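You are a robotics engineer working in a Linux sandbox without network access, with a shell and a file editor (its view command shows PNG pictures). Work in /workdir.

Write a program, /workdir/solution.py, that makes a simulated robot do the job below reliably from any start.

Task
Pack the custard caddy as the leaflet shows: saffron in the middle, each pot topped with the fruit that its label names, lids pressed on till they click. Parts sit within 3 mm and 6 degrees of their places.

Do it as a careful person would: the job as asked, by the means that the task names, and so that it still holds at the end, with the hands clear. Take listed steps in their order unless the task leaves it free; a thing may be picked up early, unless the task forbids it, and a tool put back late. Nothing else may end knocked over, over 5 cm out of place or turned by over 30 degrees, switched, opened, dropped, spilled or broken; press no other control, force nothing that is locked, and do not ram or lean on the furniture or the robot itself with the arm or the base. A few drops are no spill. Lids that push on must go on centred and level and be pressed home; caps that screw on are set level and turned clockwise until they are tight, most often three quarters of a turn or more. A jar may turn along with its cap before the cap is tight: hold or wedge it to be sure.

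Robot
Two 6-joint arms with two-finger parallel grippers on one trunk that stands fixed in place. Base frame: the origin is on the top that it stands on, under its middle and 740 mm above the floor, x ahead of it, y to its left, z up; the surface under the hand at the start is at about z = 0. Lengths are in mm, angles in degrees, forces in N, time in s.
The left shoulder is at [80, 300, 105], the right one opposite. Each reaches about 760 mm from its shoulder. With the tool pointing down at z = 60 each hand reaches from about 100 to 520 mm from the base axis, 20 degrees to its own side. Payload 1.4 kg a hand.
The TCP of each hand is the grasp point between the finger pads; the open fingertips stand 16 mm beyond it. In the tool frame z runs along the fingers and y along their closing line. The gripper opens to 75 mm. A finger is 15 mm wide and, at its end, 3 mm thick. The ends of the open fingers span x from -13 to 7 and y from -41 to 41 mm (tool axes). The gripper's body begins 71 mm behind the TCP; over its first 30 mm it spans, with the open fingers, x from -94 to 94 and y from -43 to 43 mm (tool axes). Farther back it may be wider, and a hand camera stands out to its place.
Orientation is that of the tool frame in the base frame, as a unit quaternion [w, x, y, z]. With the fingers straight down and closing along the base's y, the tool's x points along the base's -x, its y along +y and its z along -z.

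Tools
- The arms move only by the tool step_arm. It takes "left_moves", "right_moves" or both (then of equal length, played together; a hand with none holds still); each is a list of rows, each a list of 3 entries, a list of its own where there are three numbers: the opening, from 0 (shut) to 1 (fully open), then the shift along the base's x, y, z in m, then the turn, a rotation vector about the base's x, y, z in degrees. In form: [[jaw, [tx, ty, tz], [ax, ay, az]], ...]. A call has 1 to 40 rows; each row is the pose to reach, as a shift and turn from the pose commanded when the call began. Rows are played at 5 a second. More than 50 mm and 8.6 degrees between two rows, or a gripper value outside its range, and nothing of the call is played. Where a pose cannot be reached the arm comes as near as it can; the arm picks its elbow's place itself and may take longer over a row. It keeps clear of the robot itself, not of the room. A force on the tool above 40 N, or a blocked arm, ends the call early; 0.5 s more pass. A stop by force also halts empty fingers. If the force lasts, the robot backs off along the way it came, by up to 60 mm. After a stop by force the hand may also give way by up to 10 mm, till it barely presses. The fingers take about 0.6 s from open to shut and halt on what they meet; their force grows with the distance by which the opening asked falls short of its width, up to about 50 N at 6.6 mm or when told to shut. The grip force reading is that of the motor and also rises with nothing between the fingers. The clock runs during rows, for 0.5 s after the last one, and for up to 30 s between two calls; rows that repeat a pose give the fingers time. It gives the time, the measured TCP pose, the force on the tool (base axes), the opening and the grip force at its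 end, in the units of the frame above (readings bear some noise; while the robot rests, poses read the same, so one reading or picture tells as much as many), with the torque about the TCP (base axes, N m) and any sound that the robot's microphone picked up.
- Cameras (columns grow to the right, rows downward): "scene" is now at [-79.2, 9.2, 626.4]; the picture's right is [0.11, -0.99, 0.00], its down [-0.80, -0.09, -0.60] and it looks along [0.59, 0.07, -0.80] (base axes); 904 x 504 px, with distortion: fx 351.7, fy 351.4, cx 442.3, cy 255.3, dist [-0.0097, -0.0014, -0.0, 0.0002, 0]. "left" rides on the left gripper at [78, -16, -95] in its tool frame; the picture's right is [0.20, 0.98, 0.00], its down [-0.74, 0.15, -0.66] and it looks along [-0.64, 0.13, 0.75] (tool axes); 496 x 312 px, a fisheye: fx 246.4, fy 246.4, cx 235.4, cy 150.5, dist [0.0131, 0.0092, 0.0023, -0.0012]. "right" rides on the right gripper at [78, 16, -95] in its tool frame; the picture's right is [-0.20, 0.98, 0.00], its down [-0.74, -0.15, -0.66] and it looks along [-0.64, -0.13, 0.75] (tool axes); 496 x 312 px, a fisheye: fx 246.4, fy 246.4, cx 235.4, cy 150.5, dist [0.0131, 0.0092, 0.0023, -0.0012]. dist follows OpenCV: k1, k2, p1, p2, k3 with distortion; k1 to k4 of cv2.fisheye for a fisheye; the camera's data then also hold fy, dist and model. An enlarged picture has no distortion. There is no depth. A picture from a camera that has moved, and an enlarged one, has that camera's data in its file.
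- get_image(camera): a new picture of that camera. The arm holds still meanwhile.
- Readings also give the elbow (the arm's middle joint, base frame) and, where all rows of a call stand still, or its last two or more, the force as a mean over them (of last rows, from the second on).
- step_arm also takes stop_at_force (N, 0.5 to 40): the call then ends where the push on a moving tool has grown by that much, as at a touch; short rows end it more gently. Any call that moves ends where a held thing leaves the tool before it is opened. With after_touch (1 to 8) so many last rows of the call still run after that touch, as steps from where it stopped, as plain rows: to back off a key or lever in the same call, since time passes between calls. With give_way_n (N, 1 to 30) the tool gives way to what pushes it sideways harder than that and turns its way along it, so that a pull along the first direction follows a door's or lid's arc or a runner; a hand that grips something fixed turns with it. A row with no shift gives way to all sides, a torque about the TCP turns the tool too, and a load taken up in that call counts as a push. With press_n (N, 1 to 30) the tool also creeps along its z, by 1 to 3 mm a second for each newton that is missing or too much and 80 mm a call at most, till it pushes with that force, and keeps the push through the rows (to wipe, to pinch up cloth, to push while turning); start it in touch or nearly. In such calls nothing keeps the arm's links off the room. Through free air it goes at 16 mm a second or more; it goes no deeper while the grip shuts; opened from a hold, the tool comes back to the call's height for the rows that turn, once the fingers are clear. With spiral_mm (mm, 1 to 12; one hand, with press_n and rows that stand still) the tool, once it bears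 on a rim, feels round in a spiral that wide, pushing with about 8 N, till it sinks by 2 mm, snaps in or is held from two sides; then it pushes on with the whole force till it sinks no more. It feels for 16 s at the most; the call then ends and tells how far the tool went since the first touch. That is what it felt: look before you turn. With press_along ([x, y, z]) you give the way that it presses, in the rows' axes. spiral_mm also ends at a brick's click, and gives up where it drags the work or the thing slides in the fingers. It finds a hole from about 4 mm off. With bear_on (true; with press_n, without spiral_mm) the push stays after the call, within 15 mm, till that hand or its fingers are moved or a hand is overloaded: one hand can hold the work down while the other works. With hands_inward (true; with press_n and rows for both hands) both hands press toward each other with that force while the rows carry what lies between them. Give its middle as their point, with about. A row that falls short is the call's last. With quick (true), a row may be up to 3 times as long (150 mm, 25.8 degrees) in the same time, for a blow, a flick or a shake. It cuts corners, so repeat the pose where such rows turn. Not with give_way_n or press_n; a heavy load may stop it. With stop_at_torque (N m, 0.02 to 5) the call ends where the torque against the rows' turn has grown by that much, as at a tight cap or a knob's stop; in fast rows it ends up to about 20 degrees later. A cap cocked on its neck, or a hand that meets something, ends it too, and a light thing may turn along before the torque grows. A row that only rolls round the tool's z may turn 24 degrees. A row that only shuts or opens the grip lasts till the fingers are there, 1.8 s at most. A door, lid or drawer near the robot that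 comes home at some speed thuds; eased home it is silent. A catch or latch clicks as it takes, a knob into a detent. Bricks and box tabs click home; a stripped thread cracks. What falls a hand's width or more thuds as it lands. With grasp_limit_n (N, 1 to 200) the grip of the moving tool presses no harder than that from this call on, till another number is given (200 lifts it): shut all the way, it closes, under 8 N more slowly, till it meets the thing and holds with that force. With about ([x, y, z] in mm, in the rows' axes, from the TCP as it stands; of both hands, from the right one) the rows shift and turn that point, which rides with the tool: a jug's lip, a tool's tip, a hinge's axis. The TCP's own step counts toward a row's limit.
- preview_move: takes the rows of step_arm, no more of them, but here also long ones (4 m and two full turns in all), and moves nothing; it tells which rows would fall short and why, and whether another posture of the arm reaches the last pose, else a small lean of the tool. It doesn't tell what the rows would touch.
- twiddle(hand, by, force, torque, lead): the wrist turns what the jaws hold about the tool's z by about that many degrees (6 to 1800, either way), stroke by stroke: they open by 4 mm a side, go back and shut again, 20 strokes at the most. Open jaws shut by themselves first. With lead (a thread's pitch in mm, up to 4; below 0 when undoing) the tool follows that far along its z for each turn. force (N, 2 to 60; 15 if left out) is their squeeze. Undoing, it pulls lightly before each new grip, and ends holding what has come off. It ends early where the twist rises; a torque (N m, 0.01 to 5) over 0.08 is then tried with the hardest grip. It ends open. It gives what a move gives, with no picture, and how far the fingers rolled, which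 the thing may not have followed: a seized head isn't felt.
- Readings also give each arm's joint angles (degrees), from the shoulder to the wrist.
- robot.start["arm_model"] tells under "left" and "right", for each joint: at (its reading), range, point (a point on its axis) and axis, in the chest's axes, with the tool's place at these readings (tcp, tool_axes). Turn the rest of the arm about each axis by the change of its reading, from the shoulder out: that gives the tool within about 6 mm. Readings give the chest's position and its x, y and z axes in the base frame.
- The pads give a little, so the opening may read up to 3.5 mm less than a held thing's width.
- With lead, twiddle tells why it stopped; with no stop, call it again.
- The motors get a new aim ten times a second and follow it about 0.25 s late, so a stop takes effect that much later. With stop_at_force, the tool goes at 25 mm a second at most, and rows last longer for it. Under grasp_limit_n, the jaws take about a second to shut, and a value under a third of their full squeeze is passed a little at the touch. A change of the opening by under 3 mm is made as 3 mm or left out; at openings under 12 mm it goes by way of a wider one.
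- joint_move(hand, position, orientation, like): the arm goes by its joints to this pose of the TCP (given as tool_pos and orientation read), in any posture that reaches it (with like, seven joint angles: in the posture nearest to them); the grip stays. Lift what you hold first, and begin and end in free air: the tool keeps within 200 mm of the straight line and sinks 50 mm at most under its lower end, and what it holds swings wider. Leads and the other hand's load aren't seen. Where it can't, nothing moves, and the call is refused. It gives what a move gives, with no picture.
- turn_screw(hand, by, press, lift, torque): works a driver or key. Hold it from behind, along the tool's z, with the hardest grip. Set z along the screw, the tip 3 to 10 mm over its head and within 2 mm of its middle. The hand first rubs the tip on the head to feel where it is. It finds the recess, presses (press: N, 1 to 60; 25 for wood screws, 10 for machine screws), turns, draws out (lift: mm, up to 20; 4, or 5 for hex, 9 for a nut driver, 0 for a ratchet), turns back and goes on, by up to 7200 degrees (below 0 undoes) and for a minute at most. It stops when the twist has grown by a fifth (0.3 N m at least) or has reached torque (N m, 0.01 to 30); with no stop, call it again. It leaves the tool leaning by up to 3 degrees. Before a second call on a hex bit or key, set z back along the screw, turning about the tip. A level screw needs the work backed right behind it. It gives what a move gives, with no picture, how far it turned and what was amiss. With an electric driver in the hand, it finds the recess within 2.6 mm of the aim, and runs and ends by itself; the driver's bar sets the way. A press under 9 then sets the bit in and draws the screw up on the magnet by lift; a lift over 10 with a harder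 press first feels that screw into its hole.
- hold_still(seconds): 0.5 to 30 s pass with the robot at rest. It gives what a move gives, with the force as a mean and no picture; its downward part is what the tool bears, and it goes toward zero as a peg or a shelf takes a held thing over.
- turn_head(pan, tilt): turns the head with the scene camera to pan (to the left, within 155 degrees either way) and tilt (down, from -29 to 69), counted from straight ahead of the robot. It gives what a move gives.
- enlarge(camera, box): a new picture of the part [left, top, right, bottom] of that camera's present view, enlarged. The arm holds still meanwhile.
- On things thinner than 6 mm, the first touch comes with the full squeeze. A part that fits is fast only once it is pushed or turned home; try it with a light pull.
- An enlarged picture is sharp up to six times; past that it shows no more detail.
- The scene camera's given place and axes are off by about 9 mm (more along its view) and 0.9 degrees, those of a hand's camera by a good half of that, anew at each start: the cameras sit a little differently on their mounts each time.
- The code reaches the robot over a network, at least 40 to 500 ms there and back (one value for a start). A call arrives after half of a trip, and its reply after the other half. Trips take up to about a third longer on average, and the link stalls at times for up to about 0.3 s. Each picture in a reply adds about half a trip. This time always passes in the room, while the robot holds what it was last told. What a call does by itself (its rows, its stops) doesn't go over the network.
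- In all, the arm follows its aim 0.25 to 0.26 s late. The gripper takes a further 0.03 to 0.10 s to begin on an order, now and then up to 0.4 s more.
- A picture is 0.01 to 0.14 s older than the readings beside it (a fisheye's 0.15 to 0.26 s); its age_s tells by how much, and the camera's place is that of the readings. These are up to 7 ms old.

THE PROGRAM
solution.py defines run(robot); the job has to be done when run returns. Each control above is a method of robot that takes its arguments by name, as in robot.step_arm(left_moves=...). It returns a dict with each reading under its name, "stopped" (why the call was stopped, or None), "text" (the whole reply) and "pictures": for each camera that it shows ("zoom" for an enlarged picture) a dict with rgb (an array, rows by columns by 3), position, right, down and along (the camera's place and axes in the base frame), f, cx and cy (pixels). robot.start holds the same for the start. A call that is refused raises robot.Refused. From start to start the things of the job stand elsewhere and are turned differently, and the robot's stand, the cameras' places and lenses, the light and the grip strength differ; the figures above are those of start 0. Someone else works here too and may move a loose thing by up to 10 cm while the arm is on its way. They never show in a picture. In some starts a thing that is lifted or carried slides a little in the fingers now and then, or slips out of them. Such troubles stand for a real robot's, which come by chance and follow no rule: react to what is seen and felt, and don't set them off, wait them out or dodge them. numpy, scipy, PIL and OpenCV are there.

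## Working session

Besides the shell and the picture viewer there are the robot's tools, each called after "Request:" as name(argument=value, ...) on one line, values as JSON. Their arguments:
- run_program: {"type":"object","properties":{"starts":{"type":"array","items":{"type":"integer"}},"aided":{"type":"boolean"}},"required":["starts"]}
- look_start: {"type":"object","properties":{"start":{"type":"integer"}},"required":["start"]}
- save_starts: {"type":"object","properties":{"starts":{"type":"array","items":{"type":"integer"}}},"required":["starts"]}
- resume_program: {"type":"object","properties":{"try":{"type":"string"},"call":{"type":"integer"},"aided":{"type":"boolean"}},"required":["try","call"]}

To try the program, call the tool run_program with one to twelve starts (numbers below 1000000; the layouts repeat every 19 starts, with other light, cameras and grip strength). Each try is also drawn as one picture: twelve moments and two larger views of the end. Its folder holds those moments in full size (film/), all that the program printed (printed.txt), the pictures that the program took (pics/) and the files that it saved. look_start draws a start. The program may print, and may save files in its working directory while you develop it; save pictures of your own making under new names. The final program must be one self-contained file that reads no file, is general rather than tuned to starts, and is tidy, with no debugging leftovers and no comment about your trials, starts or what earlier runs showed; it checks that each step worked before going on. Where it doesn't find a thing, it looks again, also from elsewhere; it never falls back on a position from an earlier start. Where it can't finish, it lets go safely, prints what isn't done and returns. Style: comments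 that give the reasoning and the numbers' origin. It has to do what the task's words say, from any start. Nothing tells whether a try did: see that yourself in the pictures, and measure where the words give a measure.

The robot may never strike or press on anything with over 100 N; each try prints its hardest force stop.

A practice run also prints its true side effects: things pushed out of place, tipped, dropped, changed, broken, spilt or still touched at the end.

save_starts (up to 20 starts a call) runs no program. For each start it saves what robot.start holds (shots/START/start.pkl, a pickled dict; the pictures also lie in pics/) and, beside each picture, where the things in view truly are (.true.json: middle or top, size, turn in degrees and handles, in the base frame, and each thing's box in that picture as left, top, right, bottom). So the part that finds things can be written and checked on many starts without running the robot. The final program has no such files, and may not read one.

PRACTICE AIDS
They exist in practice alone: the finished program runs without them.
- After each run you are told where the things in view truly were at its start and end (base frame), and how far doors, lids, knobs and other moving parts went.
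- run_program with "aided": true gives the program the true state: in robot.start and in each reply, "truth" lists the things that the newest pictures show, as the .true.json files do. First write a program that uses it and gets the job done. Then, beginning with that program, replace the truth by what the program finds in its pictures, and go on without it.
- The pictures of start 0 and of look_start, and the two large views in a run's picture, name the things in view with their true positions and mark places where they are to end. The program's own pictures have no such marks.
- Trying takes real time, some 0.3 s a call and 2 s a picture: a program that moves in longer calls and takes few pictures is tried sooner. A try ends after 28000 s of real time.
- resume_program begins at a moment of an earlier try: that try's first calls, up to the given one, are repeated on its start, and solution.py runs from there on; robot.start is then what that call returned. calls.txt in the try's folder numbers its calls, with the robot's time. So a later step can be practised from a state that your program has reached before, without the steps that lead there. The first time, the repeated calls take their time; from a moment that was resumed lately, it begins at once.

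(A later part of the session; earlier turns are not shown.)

```bash
cd /workdir && cat src/00_head.py && cat src/30_edges.py src/35_solids.py
```

```text
"""Packs the custard caddy in the leaflet's order: the saffron tin, four pots, their fruits, four lids.

The scene camera finds everything to a few millimetres. That is too coarse for the seats, and the
arms' readings are degrees off, so each arm is first calibrated against the caddy, and each part
is then measured with the hand's own camera: before the grip, in the fingers, and at its seat.
All measuring is done by fitting the known shapes to the edges in enlarged pictures.

A step that doesn't work raises Trouble. The hands are then emptied and drawn back, everything
is sought anew, and the work goes on from what is found.
"""
from functools import cached_property

import cv2
import numpy as np
from numpy.polynomial.polynomial import polyval2d
from scipy.ndimage import gaussian_filter1d
from scipy.optimize import least_squares
from scipy.spatial import ConvexHull
from scipy.spatial.transform import Rotation


# ---------------------------------------------------------------------------
# Fitting shapes to pictures. A shape lists samples of the edges that it shows
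# to an eye, one a row: the point, the direction along the edge, a direction
# across it, and the change of colour expected on crossing that way. A colour
# is three logarithms: of the brightness, of red over green and of green over
# blue. Differences of these don't depend on the light or the colour cast.
# ---------------------------------------------------------------------------

POINT, ALONG, ACROSS, CHANGE = slice(0, 3), slice(3, 6), slice(6, 9), slice(9, 12)


def brighter(size):
    return [size, 0, 0]


def any_change(size):
    """An edge of about this contrast, which may go either way."""
    return [size, np.nan, np.nan]


def edge_rows(points, along, across, change):
    return np.hstack([np.broadcast_to(np.asarray(a, float), points.shape)
                      for a in (points, along, across, change)])


def line(a, b, across, count, change):
    a, b = np.asarray(a, float), np.asarray(b, float)
    share = (np.arange(count)[:, None] + 1) / (count + 1)
    return edge_rows(a + share * (b - a), unit(b - a), across, change)


def rectangle(x0, x1, y0, y1, z, spacing, change):
    nx, ny = max(2, round((x1 - x0) / spacing)), max(2, round((y1 - y0) / spacing))
    return np.vstack([line((x0, y0, z), (x1, y0, z), -Y, nx, change),
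                      line((x0, y1, z), (x1, y1, z), Y, nx, change),
                      line((x0, y0, z), (x0, y1, z), -X, ny, change),
                      line((x1, y0, z), (x1, y1, z), X, ny, change)])


def arc(radius, z, change, eye=X, span=(0, 180), count=48, centre=(0, 0)):
    """The part of a level circle that lies `span` degrees either way from the eye's side."""
    angle = (np.arange(count) + 0.5) * 360 / count - 180
    angle = angle[(abs(angle) >= span[0]) & (abs(angle) <= span[1])] * DEG
    angle = angle + np.arctan2(eye[1], eye[0])
    out = np.stack([np.cos(angle), np.sin(angle), 0 * angle], 1)
    return edge_rows(radius * out + [centre[0], centre[1], z], np.cross(UP, out), out, change)


class Convex:
    """The hull of some points, its faces coloured by `paint(centres, normals)`.

    Colours count against the white of the table and the boards. The edges that show
    are the outline, and the creases between faces of unlike colour.
    """

    def __init__(self, cloud, paint, count):
        hull = ConvexHull(cloud)
        self.cloud, self.count, self.planes = cloud[hull.vertices], count, hull.equations
        a, b, c = cloud[hull.simplices.T]
        self.centres, areas = (a + b + c) / 3, np.cumsum(norm(np.cross(b - a, c - a)))
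        self.fair_sample = np.searchsorted(areas, (np.arange(100) + 0.5) * areas[-1] / 100)
        self.colours = np.broadcast_to(paint(self.centres, self.planes[:, :3]), self.centres.shape)
        face, corner = np.nonzero(hull.neighbors > np.arange(len(self.planes))[:, None])
        self.faces = np.stack([face, hull.neighbors[face, corner]], 1)
        self.starts = cloud[hull.simplices[face, (corner + 1) % 3]]
        self.spans = cloud[hull.simplices[face, (corner + 2) % 3]] - self.starts
        self.crease = norm(np.diff(self.colours[self.faces], axis=1)[:, 0]) > 0.15

    def edges(self, eye):
        facing = (self.planes @ np.r_[eye, 1] > 0)[self.faces]
        shown = np.flatnonzero((facing[:, 0] != facing[:, 1]) | (facing[:, 0] & self.crease))
        ends = np.cumsum(norm(np.cross(self.spans[shown], unit(self.starts[shown] - eye))))
        at = (np.arange(self.count) + 0.5) * ends[-1] / self.count
        pick = np.searchsorted(ends, at)
        k = shown[pick]
        share = (ends[pick] - at) / np.diff(ends, prepend=0)[pick]
        points = self.starts[k] + share[:, None] * self.spans[k]
        near, far = np.where(facing[k, :1], self.faces[k], self.faces[k, ::-1]).T
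        across = unit(np.cross(self.spans[k], points - eye))
        across *= np.sign(np.sum(across * (points - self.centres[near]), 1))[:, None]
        change = facing[k].all(1)[:, None] * self.colours[far] - self.colours[near]
        return edge_rows(points, unit(np.cross(across, points - eye)), across, change)


class View:
    """An enlarged picture (these have no distortion) and the pose of its camera.

    It is `plain` while the things of interest are seen against the white table. Pixels marked
    in `hidden` show nothing of interest, and the things listed in `screens` hide what is behind them.
    """

    def __init__(self, picture, camera):
        self.rgb = np.asarray(picture["rgb"])
        self.f, self.centre = picture["f"], np.array([picture["cx"], picture["cy"]])
        self.size = np.array(self.rgb.shape[1::-1])
        self.camera, self.plain, self.screens = camera, True, []
        self.hidden = np.zeros(self.rgb.shape[:2], np.uint8)
        self._colours = {}

    @property
    def eye(self):
        return self.camera[:3, 3]

    @property
    def projection(self):
        """The matrix that takes a direction from the eye to its pixel."""
        return np.array([[self.f, 0, self.centre[0]], [0, self.f, self.centre[1]], [0, 0, 1]]) @ self.camera[:3, :3].T

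    def colours(self, blur):
        """The smoothed picture's colours; 8 is added to quieten the grain in the dark."""
        if blur not in self._colours:
            rgb = cv2.GaussianBlur(self.rgb.astype(np.float32), (0, 0), blur) + 8
            light, logs = np.log(cv2.cvtColor(rgb, cv2.COLOR_RGB2GRAY)), np.log(rgb)
            self._colours[blur] = np.dstack([light, logs[..., :2] - logs[..., 1:]])
        return self._colours[blur]

    @cached_property
    def white(self):
        """The table's colour, for the table fills most of a wide picture."""
        return np.median(self.colours(1.5)[::5, ::5][self.hidden[::5, ::5] == 0], 0)

    @cached_property
    def against_table(self):
        return self.colours(1.5) - self.white

    @cached_property
    def screened(self):
        """The silhouettes of the screens."""
        mask = 0 * self.hidden
        for thing in self.screens:
            self.paint(mask, thing.outline)
        return mask

    def sample(self, image, points):
        """The values of an image the size of this view where it shows the points."""
        x, y = np.moveaxis(np.clip(np.rint(self.project(points)), 0, self.size - 1).astype(int), -1, 0)
        return image[y, x]

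    def depth(self, points):
        return (points - self.eye) @ self.camera[:3, 2]

    def project(self, points):
        local = (points - self.eye) @ self.camera[:3, :3]
        return self.centre + self.f * local[..., :2] / np.maximum(local[..., 2:], 1.0)

    def ray(self, pixel):
        flat = (np.asarray(pixel, float) - self.centre) / self.f
        return unit(flat @ self.camera[:3, :2].T + self.camera[:3, 2])

    def point_at_height(self, pixel, z):
        ray = self.ray(pixel)
        return self.eye + ray * (z - self.eye[2]) / np.minimum(ray[..., 2:], -1e-3)

    def shows(self, points):
        pixels = self.project(points)
        shown = np.all((pixels > 2) & (pixels < self.size - 3), -1) & (self.sample(self.hidden, points) == 0)
        steps = np.array([2, 7, 15, 27, 44, 66])[:, None, None]
        for thing in self.screens:
            near = shown & (norm(points - thing.middle) < norm(thing.shape.solid.half) + steps.max())
            if near.any():
                shown[near] = thing.distance(points[near] + steps * unit(self.eye - points[near])).min(0) > 0
        return shown

    def paint(self, mask, points, margin=0.0):
        """Fills the silhouette of convex points, widened by `margin` mm, in a mask."""
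        points = points[self.depth(points) > 15]
        if len(points) >= 3:
            hull = cv2.convexHull(np.clip(self.project(points), -9000, 9000).astype(np.int32))
            cv2.fillConvexPoly(mask, hull, 1)
            width = round(2 * margin * self.f / self.depth(points).mean())
            if width > 1:
                cv2.polylines(mask, [hull], True, 1, min(width, 200))
        return mask

    def hide(self, points, margin=0.0):
        self.paint(self.hidden, points, margin)


class Crossings:
    """For one shape in one view: how much of an edge there is along each sample's normal."""

    def __init__(self, shape, T, view, basis, reach):
        rows = shape.edges(place_of(inv(T), view.eye))
        self.expected = len(rows)
        rows = rows[view.shows(place_of(T, rows[:, POINT]))]
        self.view, self.points = view, rows[:, POINT]
        points = place_of(T, self.points)
        self.pixels = view.project(points)
        along = unit(view.project(points + 0.05 * rows[:, ALONG] @ T[:3, :3].T) - self.pixels)
        across = view.project(points + 0.05 * rows[:, ACROSS] @ T[:3, :3].T) - self.pixels
        self.normal = along @ np.array([[0.0, 1], [-1, 0]])
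        self.normal *= np.sign(np.sum(self.normal * across, 1))[:, None]
        self.slopes = self.slopes_at(T, basis)
        # Sample no finer than the shape's own detail, so that big soft edges look sharp.
        self.pixels_per_mm = view.f / max(view.depth(T[:3, 3]), 40.0)
        self.pitch = float(np.clip(np.round(2 * shape.detail * self.pixels_per_mm) / 2, 1, 4))
        wanted = reach * self.pixels_per_mm if reach else 2.5 * norm(self.slopes).max(initial=0)
        self.half = int(np.clip(wanted / self.pitch, 3, 90))
        self.strength = self.measure(along, rows[:, CHANGE]) if len(rows) else np.zeros((0, 2 * self.half + 1))

    def offsets_at(self, T):
        moved_to = self.view.project(place_of(T, self.points))
        return np.sum((moved_to - self.pixels) * self.normal, -1)

    def slopes_at(self, T, basis):
        return ((self.offsets_at(moved(T, 1e-3 * basis.T)) - self.offsets_at(T)) / 1e-3).T

    def measure(self, along, change):
        steps = np.arange(-self.half - 3, self.half + 4)[:, None] * self.pitch
        colours = 0.0
        for side in (-1.5, 0.0, 1.5):
            at = self.pixels[:, None] + steps * self.normal[:, None] + side * self.pitch * along[:, None]
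            colours = colours + cv2.remap(self.view.colours(0.7 * self.pitch), at.astype(np.float32), None,
                                          cv2.INTER_LINEAR, borderMode=cv2.BORDER_REPLICATE) / 3
        # Brightness is sharp: half of a change falls within one sample either side. The cameras
        # smear hue, so that is compared three samples either side.
        light, hue = colours[:, 4:-2, 0] - colours[:, 2:-4, 0], colours[:, 6:, 1:] - colours[:, :-6, 1:]
        wanted_light, wanted_hue = change[:, :1], np.nan_to_num(change[:, 1:])
        by_light = light / (0.5 * wanted_light + 1e-6)
        by_light = np.where(np.isnan(change[:, 1:2]), abs(by_light), np.maximum(by_light, 0))
        # Where the hue changes it decides, for a shadow can reverse the brightness; that only sharpens.
        like = np.einsum("nsc,nc->ns", hue, unit(wanted_hue))
        unlike = np.sqrt(np.maximum(norm(hue) ** 2 - like ** 2, 0))
        by_hue = np.clip((like - 0.5 * unlike) / (0.6 * norm(wanted_hue)[:, None] + 1e-6), 0, 1.5)
        if not self.view.plain:
            by_hue = np.minimum(norm(hue) / 0.25 + abs(light) / 0.15, 1.5)
        by_hue *= 0.8 + 0.5 * np.sqrt(abs(light) / (0.5 * abs(wanted_light) + 0.1))
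        return np.where(norm(wanted_hue)[:, None] > 0.2, by_hue, by_light)

    def nearest(self, width):
        """The best edge within about `width` samples of each sample: its offset and strength."""
        s, k = self.strength, np.arange(len(self.strength))
        peak = (s[:, 1:-1] >= s[:, :-2]) & (s[:, 1:-1] > s[:, 2:])
        near = np.exp(-0.5 * (np.arange(1 - self.half, self.half) / width) ** 2)
        j = np.argmax(np.tanh(s[:, 1:-1]) * peak * near, 1) + 1
        left, top, right = s[k, j - 1], s[k, j], s[k, j + 1]
        fine = np.clip(0.5 * (left - right) / np.minimum(left - 2 * top + right, -1e-9), -0.5, 0.5)
        return j - self.half + fine, top * peak[k, j - 1]


class Fit:
    """A fitted pose, the share of the edges in view that were found, and the share in view.

    `weight` times a step from the pose gives that step in standard deviations.
    """

    def __init__(self, T, score=0.0, shown=0.0, weight=np.zeros((6, 6))):
        self.pose, self.score, self.shown, self.weight = T, score, shown, weight

    def is_real(self, view):
        """A true fit finds a third of a part's edges by their hues, or half by any change; a false one far fewer."""
        return self.score > (0.25 if view.plain else 0.38)


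def freedom(shift, turn=0.0, axes=np.eye(3), lever=(0, 0, 0)):
    """Columns: the steps of one standard deviation that a fit may make.

    Shifts (mm) and turns (degrees) count along `axes`; the turns are about the point that
    lies at `lever` from the shape's origin.
    """
    shifts = (axes * np.broadcast_to(shift, 3)).T
    turns = (axes * np.broadcast_to(turn, 3) * DEG).T
    steps = np.vstack([np.hstack([shifts, 0 * shifts]),
                       np.hstack([np.cross(lever, turns), turns])])
    return steps[norm(steps) > 0].T


def search(shape, T, view, basis, rng):
    """Random search, coarse to fine, for the step that lays most samples on edges."""
    c = Crossings(shape, T, view, basis, None)
    count, samples = basis.shape[1], np.arange(len(c.strength))
    mean, spread = np.zeros(count), np.eye(count)
    for share in (0.12, 0.08, 0.05, 0.03, 0.02):
        trials = mean + rng.standard_normal((700, count)) @ spread.T
        trials[0] = mean
        blur = max(0.8, share * c.half / 2.5)
        strength = gaussian_filter1d(np.tanh(c.strength ** 2), blur, axis=1) * max(1.0, blur)
        strength[:, [0, -1]] = 0
        at = np.clip(np.rint(trials @ c.slopes.T / c.pitch).astype(int) + c.half, 0, 2 * c.half)
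        found = strength[samples, at].sum(1) / (len(samples) + 1)
        best = trials[np.argsort(0.004 * np.sum(trials ** 2, 1) - found)[:24]]
        mean = best[:5].mean(0)
        spread = np.linalg.cholesky((best - mean).T @ (best - mean) / 20 + 1e-4 * np.eye(count))
    return moved(T, basis @ mean)


def refine(shape, T, view, basis, prior):
    """Gauss-Newton on the nearest edges, in ever narrower windows, held gently to `prior`."""
    unbasis = np.linalg.pinv(basis)
    for width in (4.0, 2.5, 1.5, 1.0, 1.0):
        c = Crossings(shape, T, view, basis, 3 * width * shape.detail)
        offset, strength = c.nearest(width)
        slopes, trust = c.slopes / c.pitch, np.tanh(strength ** 2)
        drift, z = unbasis @ step_between(prior, T), np.zeros(basis.shape[1])
        for _ in range(4):
            # Neighbouring samples err alike, so each is given an error of a whole sample.
            weights = trust / (1 + ((offset - slopes @ z) / (0.5 * width)) ** 2)
            z = np.linalg.solve(slopes.T @ (weights[:, None] * slopes) + np.eye(len(z)),
                                slopes.T @ (weights * offset) - drift)
        T = moved(T, basis @ z)
    hits = trust * np.exp(-0.5 * (offset - slopes @ z) ** 2)
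    values, vectors = np.linalg.eigh(slopes.T @ (weights[:, None] * slopes))
    return Fit(T, hits.sum() / max(len(hits), 12), len(hits) / c.expected,
               (vectors * np.sqrt(np.maximum(values, 0))).T @ unbasis)


def fit(shape, guesses, view, leeway, tries=1, doubt=None):
    """The best Fit of a shape in a view, from one or more guesses at its pose.

    `leeway` is a freedom, or a function that gives the freedom for a guess. A shape that is
    larger than its model looks nearer; `doubt` is that share, which is taken out again.
    """
    rng, best = np.random.default_rng(0), None
    for guess in np.reshape(guesses, (-1, 4, 4)):
        nearer = np.r_[(doubt or shape.doubt) * (view.eye - guess[:3, 3]), 0, 0, 0]
        basis = np.column_stack([leeway(guess) if callable(leeway) else leeway, nearer])
        for _ in range(tries):
            T = guess
            for share in (1.0, 0.4):
                T = search(shape, T, view, share * basis, rng)
            result = refine(shape, T, view, basis, guess)
            result.pose = moved(result.pose, -nearer * (np.linalg.pinv(basis)[-1] @ step_between(guess, result.pose)))
            if best is None or result.score * result.shown > best.score * best.shown:
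                best = result
    return best


# ---------------------------------------------------------------------------
# Solids, for keeping clear of things and for knowing what hides what.
# ---------------------------------------------------------------------------

def ring(radius, z, count=24):
    angle = np.arange(count) * 2 * np.pi / count
    return np.stack([radius * np.cos(angle), radius * np.sin(angle), z + 0 * angle], 1)


def turned(*profile, count=48):
    """Points on a body of revolution, from (radius, z) pairs."""
    return np.vstack([ring(radius, z, count) for radius, z in profile])


def block(low, high, spacing):
    """Points all over the surface of a box."""
    axes = [np.linspace(a, b, 1 + int(np.ceil((b - a) / spacing))) for a, b in zip(low, high)]
    points = np.stack(grid(*axes), 1)
    return points[np.any((points == low) | (points == high), 1)]


class Prism:
    """An upright box, or with `rounded` a cylinder, between two corners, less its `hollows`."""

    def __init__(self, low, high, rounded=False, hollows=()):
        low, high = np.array(low, float), np.array(high, float)
        self.middle, self.half, self.hollows = (low + high) / 2, (high - low) / 2, hollows
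        self.radius = self.half[:2].min() if rounded else 0.0
        self.core = self.half[:2] - self.radius
        corners = np.stack(grid([-1, 1], [-1, 1], [-1, 1]), 1) * np.r_[self.core, self.half[2]]
        self.cloud = np.unique((self.middle + corners[:, None] + ring(self.radius, 0, 16)).reshape(-1, 3), axis=0)

    def beside(self, points):
        """Signed distance from its outline as seen from above."""
        flat = abs(points[..., :2] - self.middle[:2]) - self.core
        return norm(np.maximum(flat, 0)) + np.minimum(flat.max(-1), 0) - self.radius

    def distance(self, points):
        """Signed distance from the surface, negative inside."""
        side, end = self.beside(points), abs(points[..., 2] - self.middle[2]) - self.half[2]
        distance = np.hypot(np.maximum(side, 0), np.maximum(end, 0)) + np.minimum(np.maximum(side, end), 0)
        for hollow in self.hollows:
            distance = np.maximum(distance, -hollow.distance(points))
        return distance

    def top(self, points):
        """The height at which it bears things at these places; within 2 mm of an edge they slip off."""
        height = np.where(self.beside(points) < -2, self.middle[2] + self.half[2], -np.inf)
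        for hollow in self.hollows:
            height = np.where(hollow.beside(points) < 2, hollow.middle[2] - hollow.half[2], height)
        return height


def bore(radius, floor, x=0, y=0):
    return Prism((x - radius, y - radius, floor), (x + radius, y + radius, 500), rounded=True)


# A finger's sections: z, back x, front x, thickness. They were measured in the hand's pictures, and
# the block at its root by touching down on a board with the hand leaning.
FINGER = np.array([[16.5, -7, 6, 3], [3, -18, 6.5, 5], [-12, -31, 7, 7.5], [-35, -52, 8, 17], [-50, -64, 10, 22],
                   [-51, -96, 11, 23], [-68, -96, 11, 28]])
# The gripper's body lies behind the fingers; the wrist's motors follow it up to 270 mm from the TCP.
BODY = np.vstack([block((-94, -45, -180), (12, 45, -71), 28), block((-84, -40, -270), (-4, 40, -215), 45)])
CAMERA_CASE = block((-15, -15, -28), (15, 15, 4), 16)


def finger_points(opening):
    points = []
    for z in (16.5, 13, 9.5, 6, 1, -5, -12, -23, -35, -44, -51, -68):
        back, front, thickness = (np.interp(-z, -FINGER[:, 0], column) for column in FINGER[:, 1:].T)
        x, y, side = grid(np.linspace(back, front, 2 + int((front - back) / 12)), [0, thickness], [-1, 1])
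        points.append(np.stack([x, side * (opening / 2 + y), z + 0 * x], 1))
    return np.vstack(points)


def hand_points(opening, mount):
    return np.vstack([finger_points(opening), BODY, place_of(mount, CAMERA_CASE)])
```

```bash
cd /workdir && cat src/40_shapes.py src/60_room.py
```

```text
# ---------------------------------------------------------------------------
# The shapes. Sizes and colour changes were measured in enlarged pictures from
# several sides. `detail` (mm) is the step at which a shape's edges are sampled.
# ---------------------------------------------------------------------------

CADDY_TOP, WELL_FLOOR = 28.7, 11.2
WELL_DEPTH = CADDY_TOP - WELL_FLOOR
# Heights in a pot: the custard, the shoulder on which the lid comes to sit, and the rim.
CUSTARD_TOP, SHOULDER, RIM = 43.8, 45.3, 53.0
# Each label's well (mm from the middle well) and its ink's colour against the wood.
WELLS = {"apple": (-50, 50), "banana": (50, 50), "strawberry": (-50, -50), "grape": (50, -50)}
INKS = {"apple": (-0.38, -0.35, 0.25), "banana": (0.09, 0.0, 0.55),
        "strawberry": (-0.59, 0.5, -0.1), "grape": (-0.65, 0.2, -0.4)}


class Caddy:
    """Origin: on the table under the middle well; the labels read along x."""

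    name, detail, doubt = "caddy", 0.5, 0.0
    solid = Prism((-100, -105, 0), (100, 100, CADDY_TOP),
                  hollows=[bore(18.55, WELL_FLOOR)] + [bore(28.55, WELL_FLOOR, *xy) for xy in WELLS.values()])

    def __init__(self, filled=()):
        rows = [rectangle(-100, 100, -105, 100, CADDY_TOP, 12, any_change(0.2))]
        if "tin" not in filled:
            rows.append(arc(18.55, 26.8, brighter(0.25), count=20))
        for name, (x, y) in WELLS.items():
            ink, middle = np.array(INKS[name]), 61 * np.sign(x)
            rows.append(rectangle(middle - 30.85, middle + 30.85, y - 50.85, y - 34.15, 29.2, 6, -ink))
            # The yellow ring differs from the wood in hue alone, which the cameras smear.
            if name != "banana":
                rows.append(arc(33.4, 29, brighter(-0.7 * ink[0]), count=28, centre=(x, y)))
                rows.append(arc(31.2, 29, brighter(0.7 * ink[0]), count=28, centre=(x, y)))
            if name not in filled:
                rows.append(arc(28.55, 26.8, brighter(0.25), count=28, centre=(x, y)))
        self.rows = np.vstack(rows)

    def edges(self, eye):
        return self.rows


class Fingers:
    """The dark outline of the fingers as their own camera sees it; origin: the TCP."""

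    detail, doubt = 0.2, 0.0
    # x, y beyond half the opening, z
    INNER = np.array([[-45.3, 1.8, -30], [-6.7, -0.1, 14.6], [5, 0.3, 16.4]])
    OUTER = np.array([[6.2, 2.9, 14], [6.15, 4.9, 3], [6.35, 7.5, -12], [7.1, 16.6, -35]])
    CORNERS = np.array([[-7, 0, 16], [6, 0, 16.5], [6, 3, 16], [-7, 3, 15], [6.4, 7.5, -12],
                        [8, 0, -12], [-30, 0, -12], [-30, 7.5, -12], [-70, 2, -60], [11, 2, -60],
                        [11, 30, -60], [-70, 30, -60]])

    def __init__(self, opening):
        rows, self.solids = [], []
        for side in (-1, 1):
            def placed(points):
                return (points + Y * opening / 2) * [1, side, 1]
            for nodes, counts, across in ((self.INNER, (16, 10), -side), (self.OUTER, (8, 6, 8), side)):
                nodes = placed(nodes)
                rows += [line(a, b, across * Y, n, brighter(0.5))
                         for a, b, n in zip(nodes, nodes[1:], counts)]
            self.solids += [placed(self.CORNERS[:8]), placed(self.CORNERS[4:])]
        self.rows = np.vstack(rows)

    def edges(self, eye):
        return self.rows


class Board:
    name, solid = "board", Prism((-130, -120, 0), (130, 120, 10))


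class Leaflet:
    """Origin: the middle of its foot, z running up the card, which leans back."""

    name, lean, solid = "leaflet", 17 * DEG, Prism((0, -215, 0), (12, 215, 300))


class Post:
    """The column that carries the head, with room for the wrist's links that follow the hand."""

    name, solid = "post", Prism((-200, -110, 0), (25, 110, 700))


class Plate:
    """What an arm is bolted on, with the margin that the robot itself keeps from it."""

    name, solid = "plate", Prism((-70, -125, 0), (75, 125, 56))


class Bump:
    """Whatever a fingertip has run into. Origin: that tip, z along the finger."""

    name, solid = "bump", Prism((-4, -2, -2), (4, 2, 4))


class Part:
    """A loose thing. Origin: the middle of its underside when it sits as in the caddy.

    `rests` are the attitudes in which it can lie on a flat top. A part that `spins` looks the
    same at any turn about its z. One that `rolls` is too round to show a tilt; it is taken as it lies.
    """

    def __init__(self, name, hull, rests, spins=False, rolls=False, detail=0.25, doubt=0.008, hue_spread=0.17,
                 hollows=()):
        self.name, self.hull, self.spins, self.rolls = name, hull, spins, rolls
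        self.detail, self.doubt, self.hue_spread = detail, doubt, hue_spread
        self.rests = np.concatenate([np.reshape(R, (-1, 3, 3)) for R in rests])
        self.solid = Prism(hull.cloud.min(0), hull.cloud.max(0), spins or rolls, hollows)

    def edges(self, eye):
        return self.hull.edges(eye)

    def leeway(self, T, shift, turn, axes=np.eye(3)):
        """The freedom for fitting it near this pose, less the turns that don't show.

        A round part's heading shows only faintly, so it is never known as well as another's.
        """
        own = np.diag([0, 0, 2] if self.rolls else [1, 1, not self.spins])
        turns = T[:3, :3] @ own @ T[:3, :3].T @ (axes * turn) * DEG
        directions, sizes, _ = np.linalg.svd(turns)
        return np.hstack([freedom(shift, 0, axes),
                          freedom(0, np.round(sizes / DEG, 3), directions, T[:3, :3] @ self.solid.middle)])

    def lying_leeway(self, T, shift, turn, height=2.0):
        """The same for a part at rest, which is level unless it is taken to lean on something."""
        slant = np.arccos(np.clip(self.rests[:, 2] @ T[2, :3], -1, 1)).min()
        tilt = turn if slant > 5 * DEG else 1.0
        return self.leeway(T, (shift, shift, height), (tilt, tilt, turn))


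class Tin(Part):
    """A gold ring shines on the near side of its cap."""

    def edges(self, eye):
        return np.vstack([self.hull.edges(eye)]
                         + [arc(radius, 38.6, any_change(0.3), eye, (0, 85), 36) for radius in (16.3, 17.2)])


class Pot(Part):
    """From afar the clear wall hardly shows beside the custard; from near its foot and sides do, too."""

    CUSTARD = Convex(turned((26.6, 4), (26.6, 42.5)), lambda c, n: (-0.1, 0.1, 0.55), 48)

    def edges(self, eye):
        if norm(eye) > 450:
            return np.vstack([self.CUSTARD.edges(eye), arc(26.7, 42.4, brighter(-0.12), eye, (0, 70), 40),
                              arc(24.6, 52.9, brighter(-0.15), eye, (0, 75), 40),
                              arc(25.4, 52.9, any_change(0.25), eye, (95, 180), 40),
                              arc(28.1, SHOULDER, any_change(0.2), eye, (0, 80), 30)])
        faint = any_change(0.15)
        sides = rot_about(UP, np.array([-1, 1]) * np.arccos(28.1 / max(norm(eye[:2]), 28.2))) @ unit(eye * [1, 1, 0])
        return np.vstack([self.CUSTARD.edges(eye), arc(28, 1, faint, eye, (0, 70), 40),
                          arc(26.7, 42.3, faint, eye, (0, 70), 30), arc(28.1, SHOULDER, faint, eye, (0, 100), 30),
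                          arc(23.7, RIM, faint, eye, (0, 70), 30), arc(25.3, RIM, faint, eye, (80, 180), 40)]
                         + [line(28.1 * side, 28.1 * side + SHOULDER * UP, side, 7, faint) for side in sides])


class Lid(Part):
    """A clear dome on a frosted skirt.

    From afar the skirt's top shows as a bright ring. From near all its edges show, but the
    hand's shadow may darken any of its faces.
    """

    def edges(self, eye):
        if norm(eye) > 450:
            skirt = [arc(26.6, 8.1, brighter(0.25), count=56), arc(29.55, 8.1, brighter(-0.17), count=40)]
        else:
            # Seen edge-on, the rings fall together and would fit any straight line, so they count for less.
            faint, count = any_change(0.15), int(np.clip(120 * abs(unit(eye - 4 * UP)[2]), 10, 48))
            near, far = (8.1, 0) if eye[2] > 4 else (0, 8.1)
            skirt = [arc(26.6, near, faint, count=count), arc(26.6, far, faint, eye, (115, 180), count),
                     arc(29.55, near, faint, count=count), arc(29.55, far, any_change(0.25), eye, (0, 70), count)]
        return np.vstack([self.hull.edges(eye), *skirt])


class Banana(Part):
    """Its face is brighter than its rim when it lies flat, but darker when it stands on edge."""

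    def edges(self, eye):
        rows = self.hull.edges(eye)
        change = rows[:, CHANGE]
        change[norm(change[:, 1:]) < 0.2] = any_change(0.25)
        return rows


class Squeezed:
    """A soft part as it looks when pressed to a share of its width along an axis of its own."""

    def __init__(self, part, axis, share):
        self.part, self.detail, self.doubt = part, part.detail, 0.02
        self.strain = np.eye(3) + (share - 1) * np.outer(axis, axis)

    def edges(self, eye):
        middle = self.part.solid.middle
        rows = self.part.edges(middle + np.linalg.solve(self.strain, eye - middle))
        return edge_rows(middle + (rows[:, POINT] - middle) @ self.strain, rows[:, ALONG] @ self.strain,
                         rows[:, ACROSS], rows[:, CHANGE])


def yaws(count, R=np.eye(3), span=360):
    return rot_about(UP, np.arange(count) * span * DEG / count) @ R


def wedge(radius, angle, half_length, long_radius, skin, flesh):
    """A piece of an ellipsoid with cut ends. It lies on a cut face, its skin toward +y."""
    x, swing = grid(np.linspace(-half_length, half_length, 13), np.linspace(0, angle, 9))
    r = radius * np.sqrt(1 - (x / long_radius) ** 2)
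    cloud = np.vstack([np.stack([x, r * np.cos(swing), r * np.sin(swing)], 1), [-half_length * X, half_length * X]])
    cuts = np.array([X, -X, -UP, [0, -np.sin(angle), np.cos(angle)]])
    return Convex(cloud - Y * radius / 2,
                  lambda c, n: np.where((n @ cuts.T).max(1, keepdims=True) > 0.999, flesh, skin), 80)


def berry():
    """The strawberry's radius is a quartic in the direction. Its tip points along +y, away from the green leaves."""
    x, y, z = BALL.T
    even = [[15.63, -2.98, -1.15, 3.34, 0.64], [1.16, 0.92, -4.07, 0.3, 0], [-0.3, 0.18, 2.57, 0, 0],
            [-0.93, -1.04, 0, 0, 0]]
    odd = [[-0.85, 1.64, 2.87, -2.97], [-1.39, -2.4, 1.08, 0], [0.33, -1.76, 0, 0], [0.37, 0, 0, 0]]
    radius = polyval2d(x, y, even) + z * polyval2d(x, y, odd)
    cloud = np.maximum(BALL * radius[:, None] + 14.5 * UP, (-99, -99, 0))
    return Convex(cloud, lambda c, n: (-1.3, 0.95, 0.0), 70)


def tip_merit(view, T, earlier):
    """What speaks for the strawberry's heading, as an addition to its fit's score.

    Its outline is a rounded triangle, and a wrong corner may fit better by 0.04. From above, the
    leaves tell: they stand out as teeth under 3 mm wide that aren't red, where a shadow would be
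    smooth. From lower down they may be hidden, so the earlier heading counts instead.
    """
    def colours(points):
        return view.sample(view.colours(1), place_of(T, points))
    if unit(view.eye - T[:3, 3])[2] < 0.85:
        return 0.15 * T[:3, 1] @ earlier[:3, 1]
    x, y = grid(np.arange(-5, 10.5, 0.5), np.arange(-17.5, -15, 0.5))
    leaves = np.stack([x, y, 15.5 + 0 * x], 1)
    darker = (np.minimum(colours(leaves - 1.5 * X), colours(leaves + 1.5 * X)) - colours(leaves))[:, 0]
    not_red = colours(leaves)[:, 1] < np.median(colours(9 * BALL + 14 * UP)[:, 1]) - 0.4
    return min(7.5 * np.mean(np.clip(darker - 0.05, 0, 0.4) * not_red), 0.18) + 0.01 * T[:3, 1] @ earlier[:3, 1]


def turned_over(T):
    """The other pose in which the banana slice fills the same space."""
    return T @ pose(UPSIDE_DOWN, 2 * BANANA.solid.middle)


def seeds_on_top(view, T):
    """The banana slice's pose with its seeds toward its own z; unchanged if no face is in full view.

    Six seeds lie 3.4 mm from the middle of one face, and the other face is plain. The ring is
    sought at every turn and up to 2.5 mm off. Where it is, five of its dots are darker than their
    gaps by 0.09 or more; on the plain face the grain makes up to 0.03 of that.
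    """
    facing = T if place_of(inv(T), view.eye)[2] > BANANA.solid.middle[2] else turned_over(T)
    face = facing @ pose(p=2 * BANANA.solid.middle)
    if unit(place_of(inv(face), view.eye))[2] < 0.3 or not view.shows(place_of(face, ring(6, 0))).all():
        return T
    # The face is redrawn square on, at two pixels a millimetre.
    x, y = np.mgrid[-28:29, -28:29] / 2
    pixels = view.project(place_of(face, np.dstack([x, y, 0 * x]))).astype(np.float32)
    light = cv2.remap(view.colours(0.5)[..., 0], pixels, None, cv2.INTER_LINEAR)
    dark = cv2.GaussianBlur(light, (0, 0), 2.6) - cv2.GaussianBlur(light, (0, 0), 1.0)
    centres = np.stack(grid(range(23, 34), range(23, 34)), 1)[:, None, None]
    rings = ring(6.8, 0, 60)[:, :2].reshape(6, 10, 2)
    dots = dark[tuple(np.moveaxis(np.rint(centres + rings).astype(int), -1, 0))]
    gaps = np.roll(dots.reshape(-1, 60), 5, 1).reshape(dots.shape)
    return facing if np.sort(dots - gaps, 1)[:, 1].max() > 0.05 else turned_over(facing)


BALL = turned(*[(np.sin(a), np.cos(a)) for a in np.linspace(0.01, np.pi - 0.01, 15)], count=28)
UPRIGHT, ON_SIDE, UPSIDE_DOWN = rot_about(X, np.array([0, 90, 180]) * DEG)
POT = Pot("pot", Convex(turned((28.1, 0), (28.1, SHOULDER), (25.4, RIM)), lambda c, n: (-0.1, 0.16, 0.7), 40),
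          [UPRIGHT, yaws(12, ON_SIDE), UPSIDE_DOWN], spins=True, hue_spread=0.09, hollows=[bore(23.6, CUSTARD_TOP)])
LID = Lid("lid", Convex(turned((29.55, 0), (29.44, 25), (26.8, 33), (23.5, 39), (20.6, 42.1)),
                        lambda c, n: any_change(-0.2), 40),
          [UPRIGHT, yaws(12, ON_SIDE), yaws(12, rot_about(X, 112 * DEG)), UPSIDE_DOWN], spins=True)
TIN = Tin("tin", Convex(turned((17.4, 0), (18.05, 29.6), (18.03, 38.4)), lambda c, n: np.where(
    c[:, 2:] > 29.6, (-1.0, 0.9, 0.14), (-0.45, 0.3, 1.1)), 90),
    [UPRIGHT, yaws(12, ON_SIDE), UPSIDE_DOWN], spins=True, hue_spread=0.22)
BANANA = Banana("banana", Convex(turned((13.15, 0), (14.65, 1.9), (14.65, 14.5), (13.15, 16.4)), lambda c, n: np.where(
    abs(n[:, 2:]) > 0.99, (0.15, 0.06, 0.32), (-0.1, 0.09, 0.42)), 70),
    [UPRIGHT, yaws(6, ON_SIDE, 180)], spins=True, hue_spread=0.09)
GRAPE = Part("grape", Convex(BALL * (12.1, 11, 11.1) + 10.9 * UP, lambda c, n: (-1.1, 0.5, -0.12), 50),
             [yaws(4, span=180)], rolls=True, doubt=0.012)
STRAWBERRY = Part("strawberry", berry(), [yaws(18)], rolls=True, detail=0.4, doubt=0.015)
APPLE = Part("apple", wedge(24.2, 64 * DEG, 18, 25.15, (-0.7, 0.7, 0.36), (-0.1, 0.06, 0.3)), [yaws(12)])
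LEMON = Part("lemon", wedge(24, 58 * DEG, 25, 31, (-0.3, 0.1, 1.2), (-0.35, 0.0, 0.5)), [yaws(12)])


def seat_in_caddy(part, well):
    x, y = WELLS.get(well, (0, 0))
    z = {TIN: 0, POT: 0, LID: SHOULDER}.get(part, CUSTARD_TOP)
    return standing(x, y, WELL_FLOOR + z)


# ---------------------------------------------------------------------------
# What is known to stand on the table, and ways through it.
# ---------------------------------------------------------------------------

TRAVEL_MARGIN = 16.0


class Thing:
    def __init__(self, shape, T):
        self.shape, self.pose = shape, T

    @property
    def middle(self):
        return place_of(self.pose, self.shape.solid.middle)

    @property
    def cloud(self):
        return place_of(self.pose, self.shape.solid.cloud)

    @property
    def outline(self):
        """Points whose hull is its shape, closer than the solid's where that is known."""
        return place_of(self.pose, getattr(self.shape, "hull", self.shape.solid).cloud)

    def own(self, points):
        return (points - self.pose[:3, 3]) @ self.pose[:3, :3]

    def distance(self, points):
        return self.shape.solid.distance(self.own(points))


ROBOT_PARTS = [Thing(Post, pose())] + [Thing(Plate, pose(p=foot)) for foot in FOOT.values()]


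def clearances(tools, points, things):
    """For each tool pose, the least distance of its points from the table and from each thing in turn."""
    world = place_of(tools, points)
    least = [world[..., 2].min(-1)]
    for thing in things:
        # Only points within 40 mm of a thing's bounds are worth measuring; more is ample anyway.
        cloud = thing.cloud
        near = np.all((world > cloud.min(0) - 40) & (world < cloud.max(0) + 40), -1)
        distance = np.full(near.shape, 40.0)
        distance[near] = thing.distance(world[near])
        least.append(distance.min(-1))
    return np.array(least)


def clearance(tools, points, things):
    return clearances(tools, points, things).min(0)


def own_room(model, tools, points):
    """How far the hand's points stay from its upper arm, whose axis the robot keeps 50 mm from."""
    link = model.foot @ link_poses(model.joints_for(tools))[1]
    local = place_of(inv(link) @ tools, points) - JOINT_AT[1]
    local[..., 2] -= np.clip(local[..., 2], 0, UPPER_ARM)
    return norm(local).min(-1) - 50


def way_between(model, start, goal, points, things):
    """The most direct path of joint readings that keeps a margin; None if all would hit something.

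    Each obstacle counts by itself, so that a tight place at one end excuses no other on the way.
    Detours rise at both ends. They may also swing outward, for the hand to turn near its own
    shoulder, or inward, to pass the leaflet.
    """
    def margins_of(tools):
        return np.vstack([clearances(tools, points, things), own_room(model, tools, points) + 12]).min(1)

    ends = model.tool_at(np.array([start, goal]))
    at_ends, heights = margins_of(ends), ends[:, 2, 3]
    outward = unit((ends[:, :3, 3] - model.foot[:3, 3]) * [1, 1, 0])
    detours = sorted(zip(*grid([0, 40, -40, 80, -80, -130], [0, 15, 30, 50, 75, 110, 150])),
                     key=lambda detour: 1.5 * abs(detour[0]) + detour[1])
    best, least_risk = None, np.inf
    for detour in [None] + detours:
        stations = [start, goal]
        if detour:
            raised = shifted(ends, UP * (heights.max() + detour[1] - heights)[:, None])
            between = np.array([raised[0], *shifted(raised, detour[0] * outward), raised[1]]) if detour[0] else raised
            stations[1:1] = np.clip(model.joints_for(between), JOINT_LOW, JOINT_HIGH)
        path = np.vstack([np.linspace(a, b, 2 + int(abs(b - a).max() / (2 * DEG)))[1:]
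                          for a, b in zip(stations, stations[1:])])
        margins = margins_of(model.tool_at(path))
        if np.all(margins >= np.minimum(TRAVEL_MARGIN, at_ends - 1)):
            return path
        # The chance of a touch falls off with the margin about as the arm's errors do.
        risk = np.sum(np.exp(-margins / 5))
        if risk < 0.95 * least_risk and np.all(margins > np.minimum(at_ends, 0) - 8):
            best, least_risk = path, risk
    return best


def outlooks(model, point, distances, things, room, upward=0.0):
    """Tool poses with `room` around the hand, from which its camera sees a point.

    The point lies straight ahead, or `upward` by that angle in the picture, away from the fingers.
    """
    azimuth = np.arctan2(*(point - model.foot[:3, 3])[1::-1])
    heading, lean, roll, distance = grid(np.arange(-90, 91, 22.5) * DEG + azimuth, np.arange(-30, 41, 14) * DEG,
                                         np.array([-24, 0, 24]) * DEG, distances)
    tools = pose(tool_axes(heading, lean) @ rot_about(X, roll))
    sights = tools @ model.mount @ pose(rot_about(X, upward))
    tools[:, :3, 3] = point - distance[:, None] * sights[:, :3, 2] - sights[:, :3, 3]
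    tools, points = tools[model.slack(tools) > 2 * DEG], hand_points(FULL_OPENING, model.mount)
    return tools[(own_room(model, tools, points) > 10) & (clearance(tools, points, things) > room)]
```

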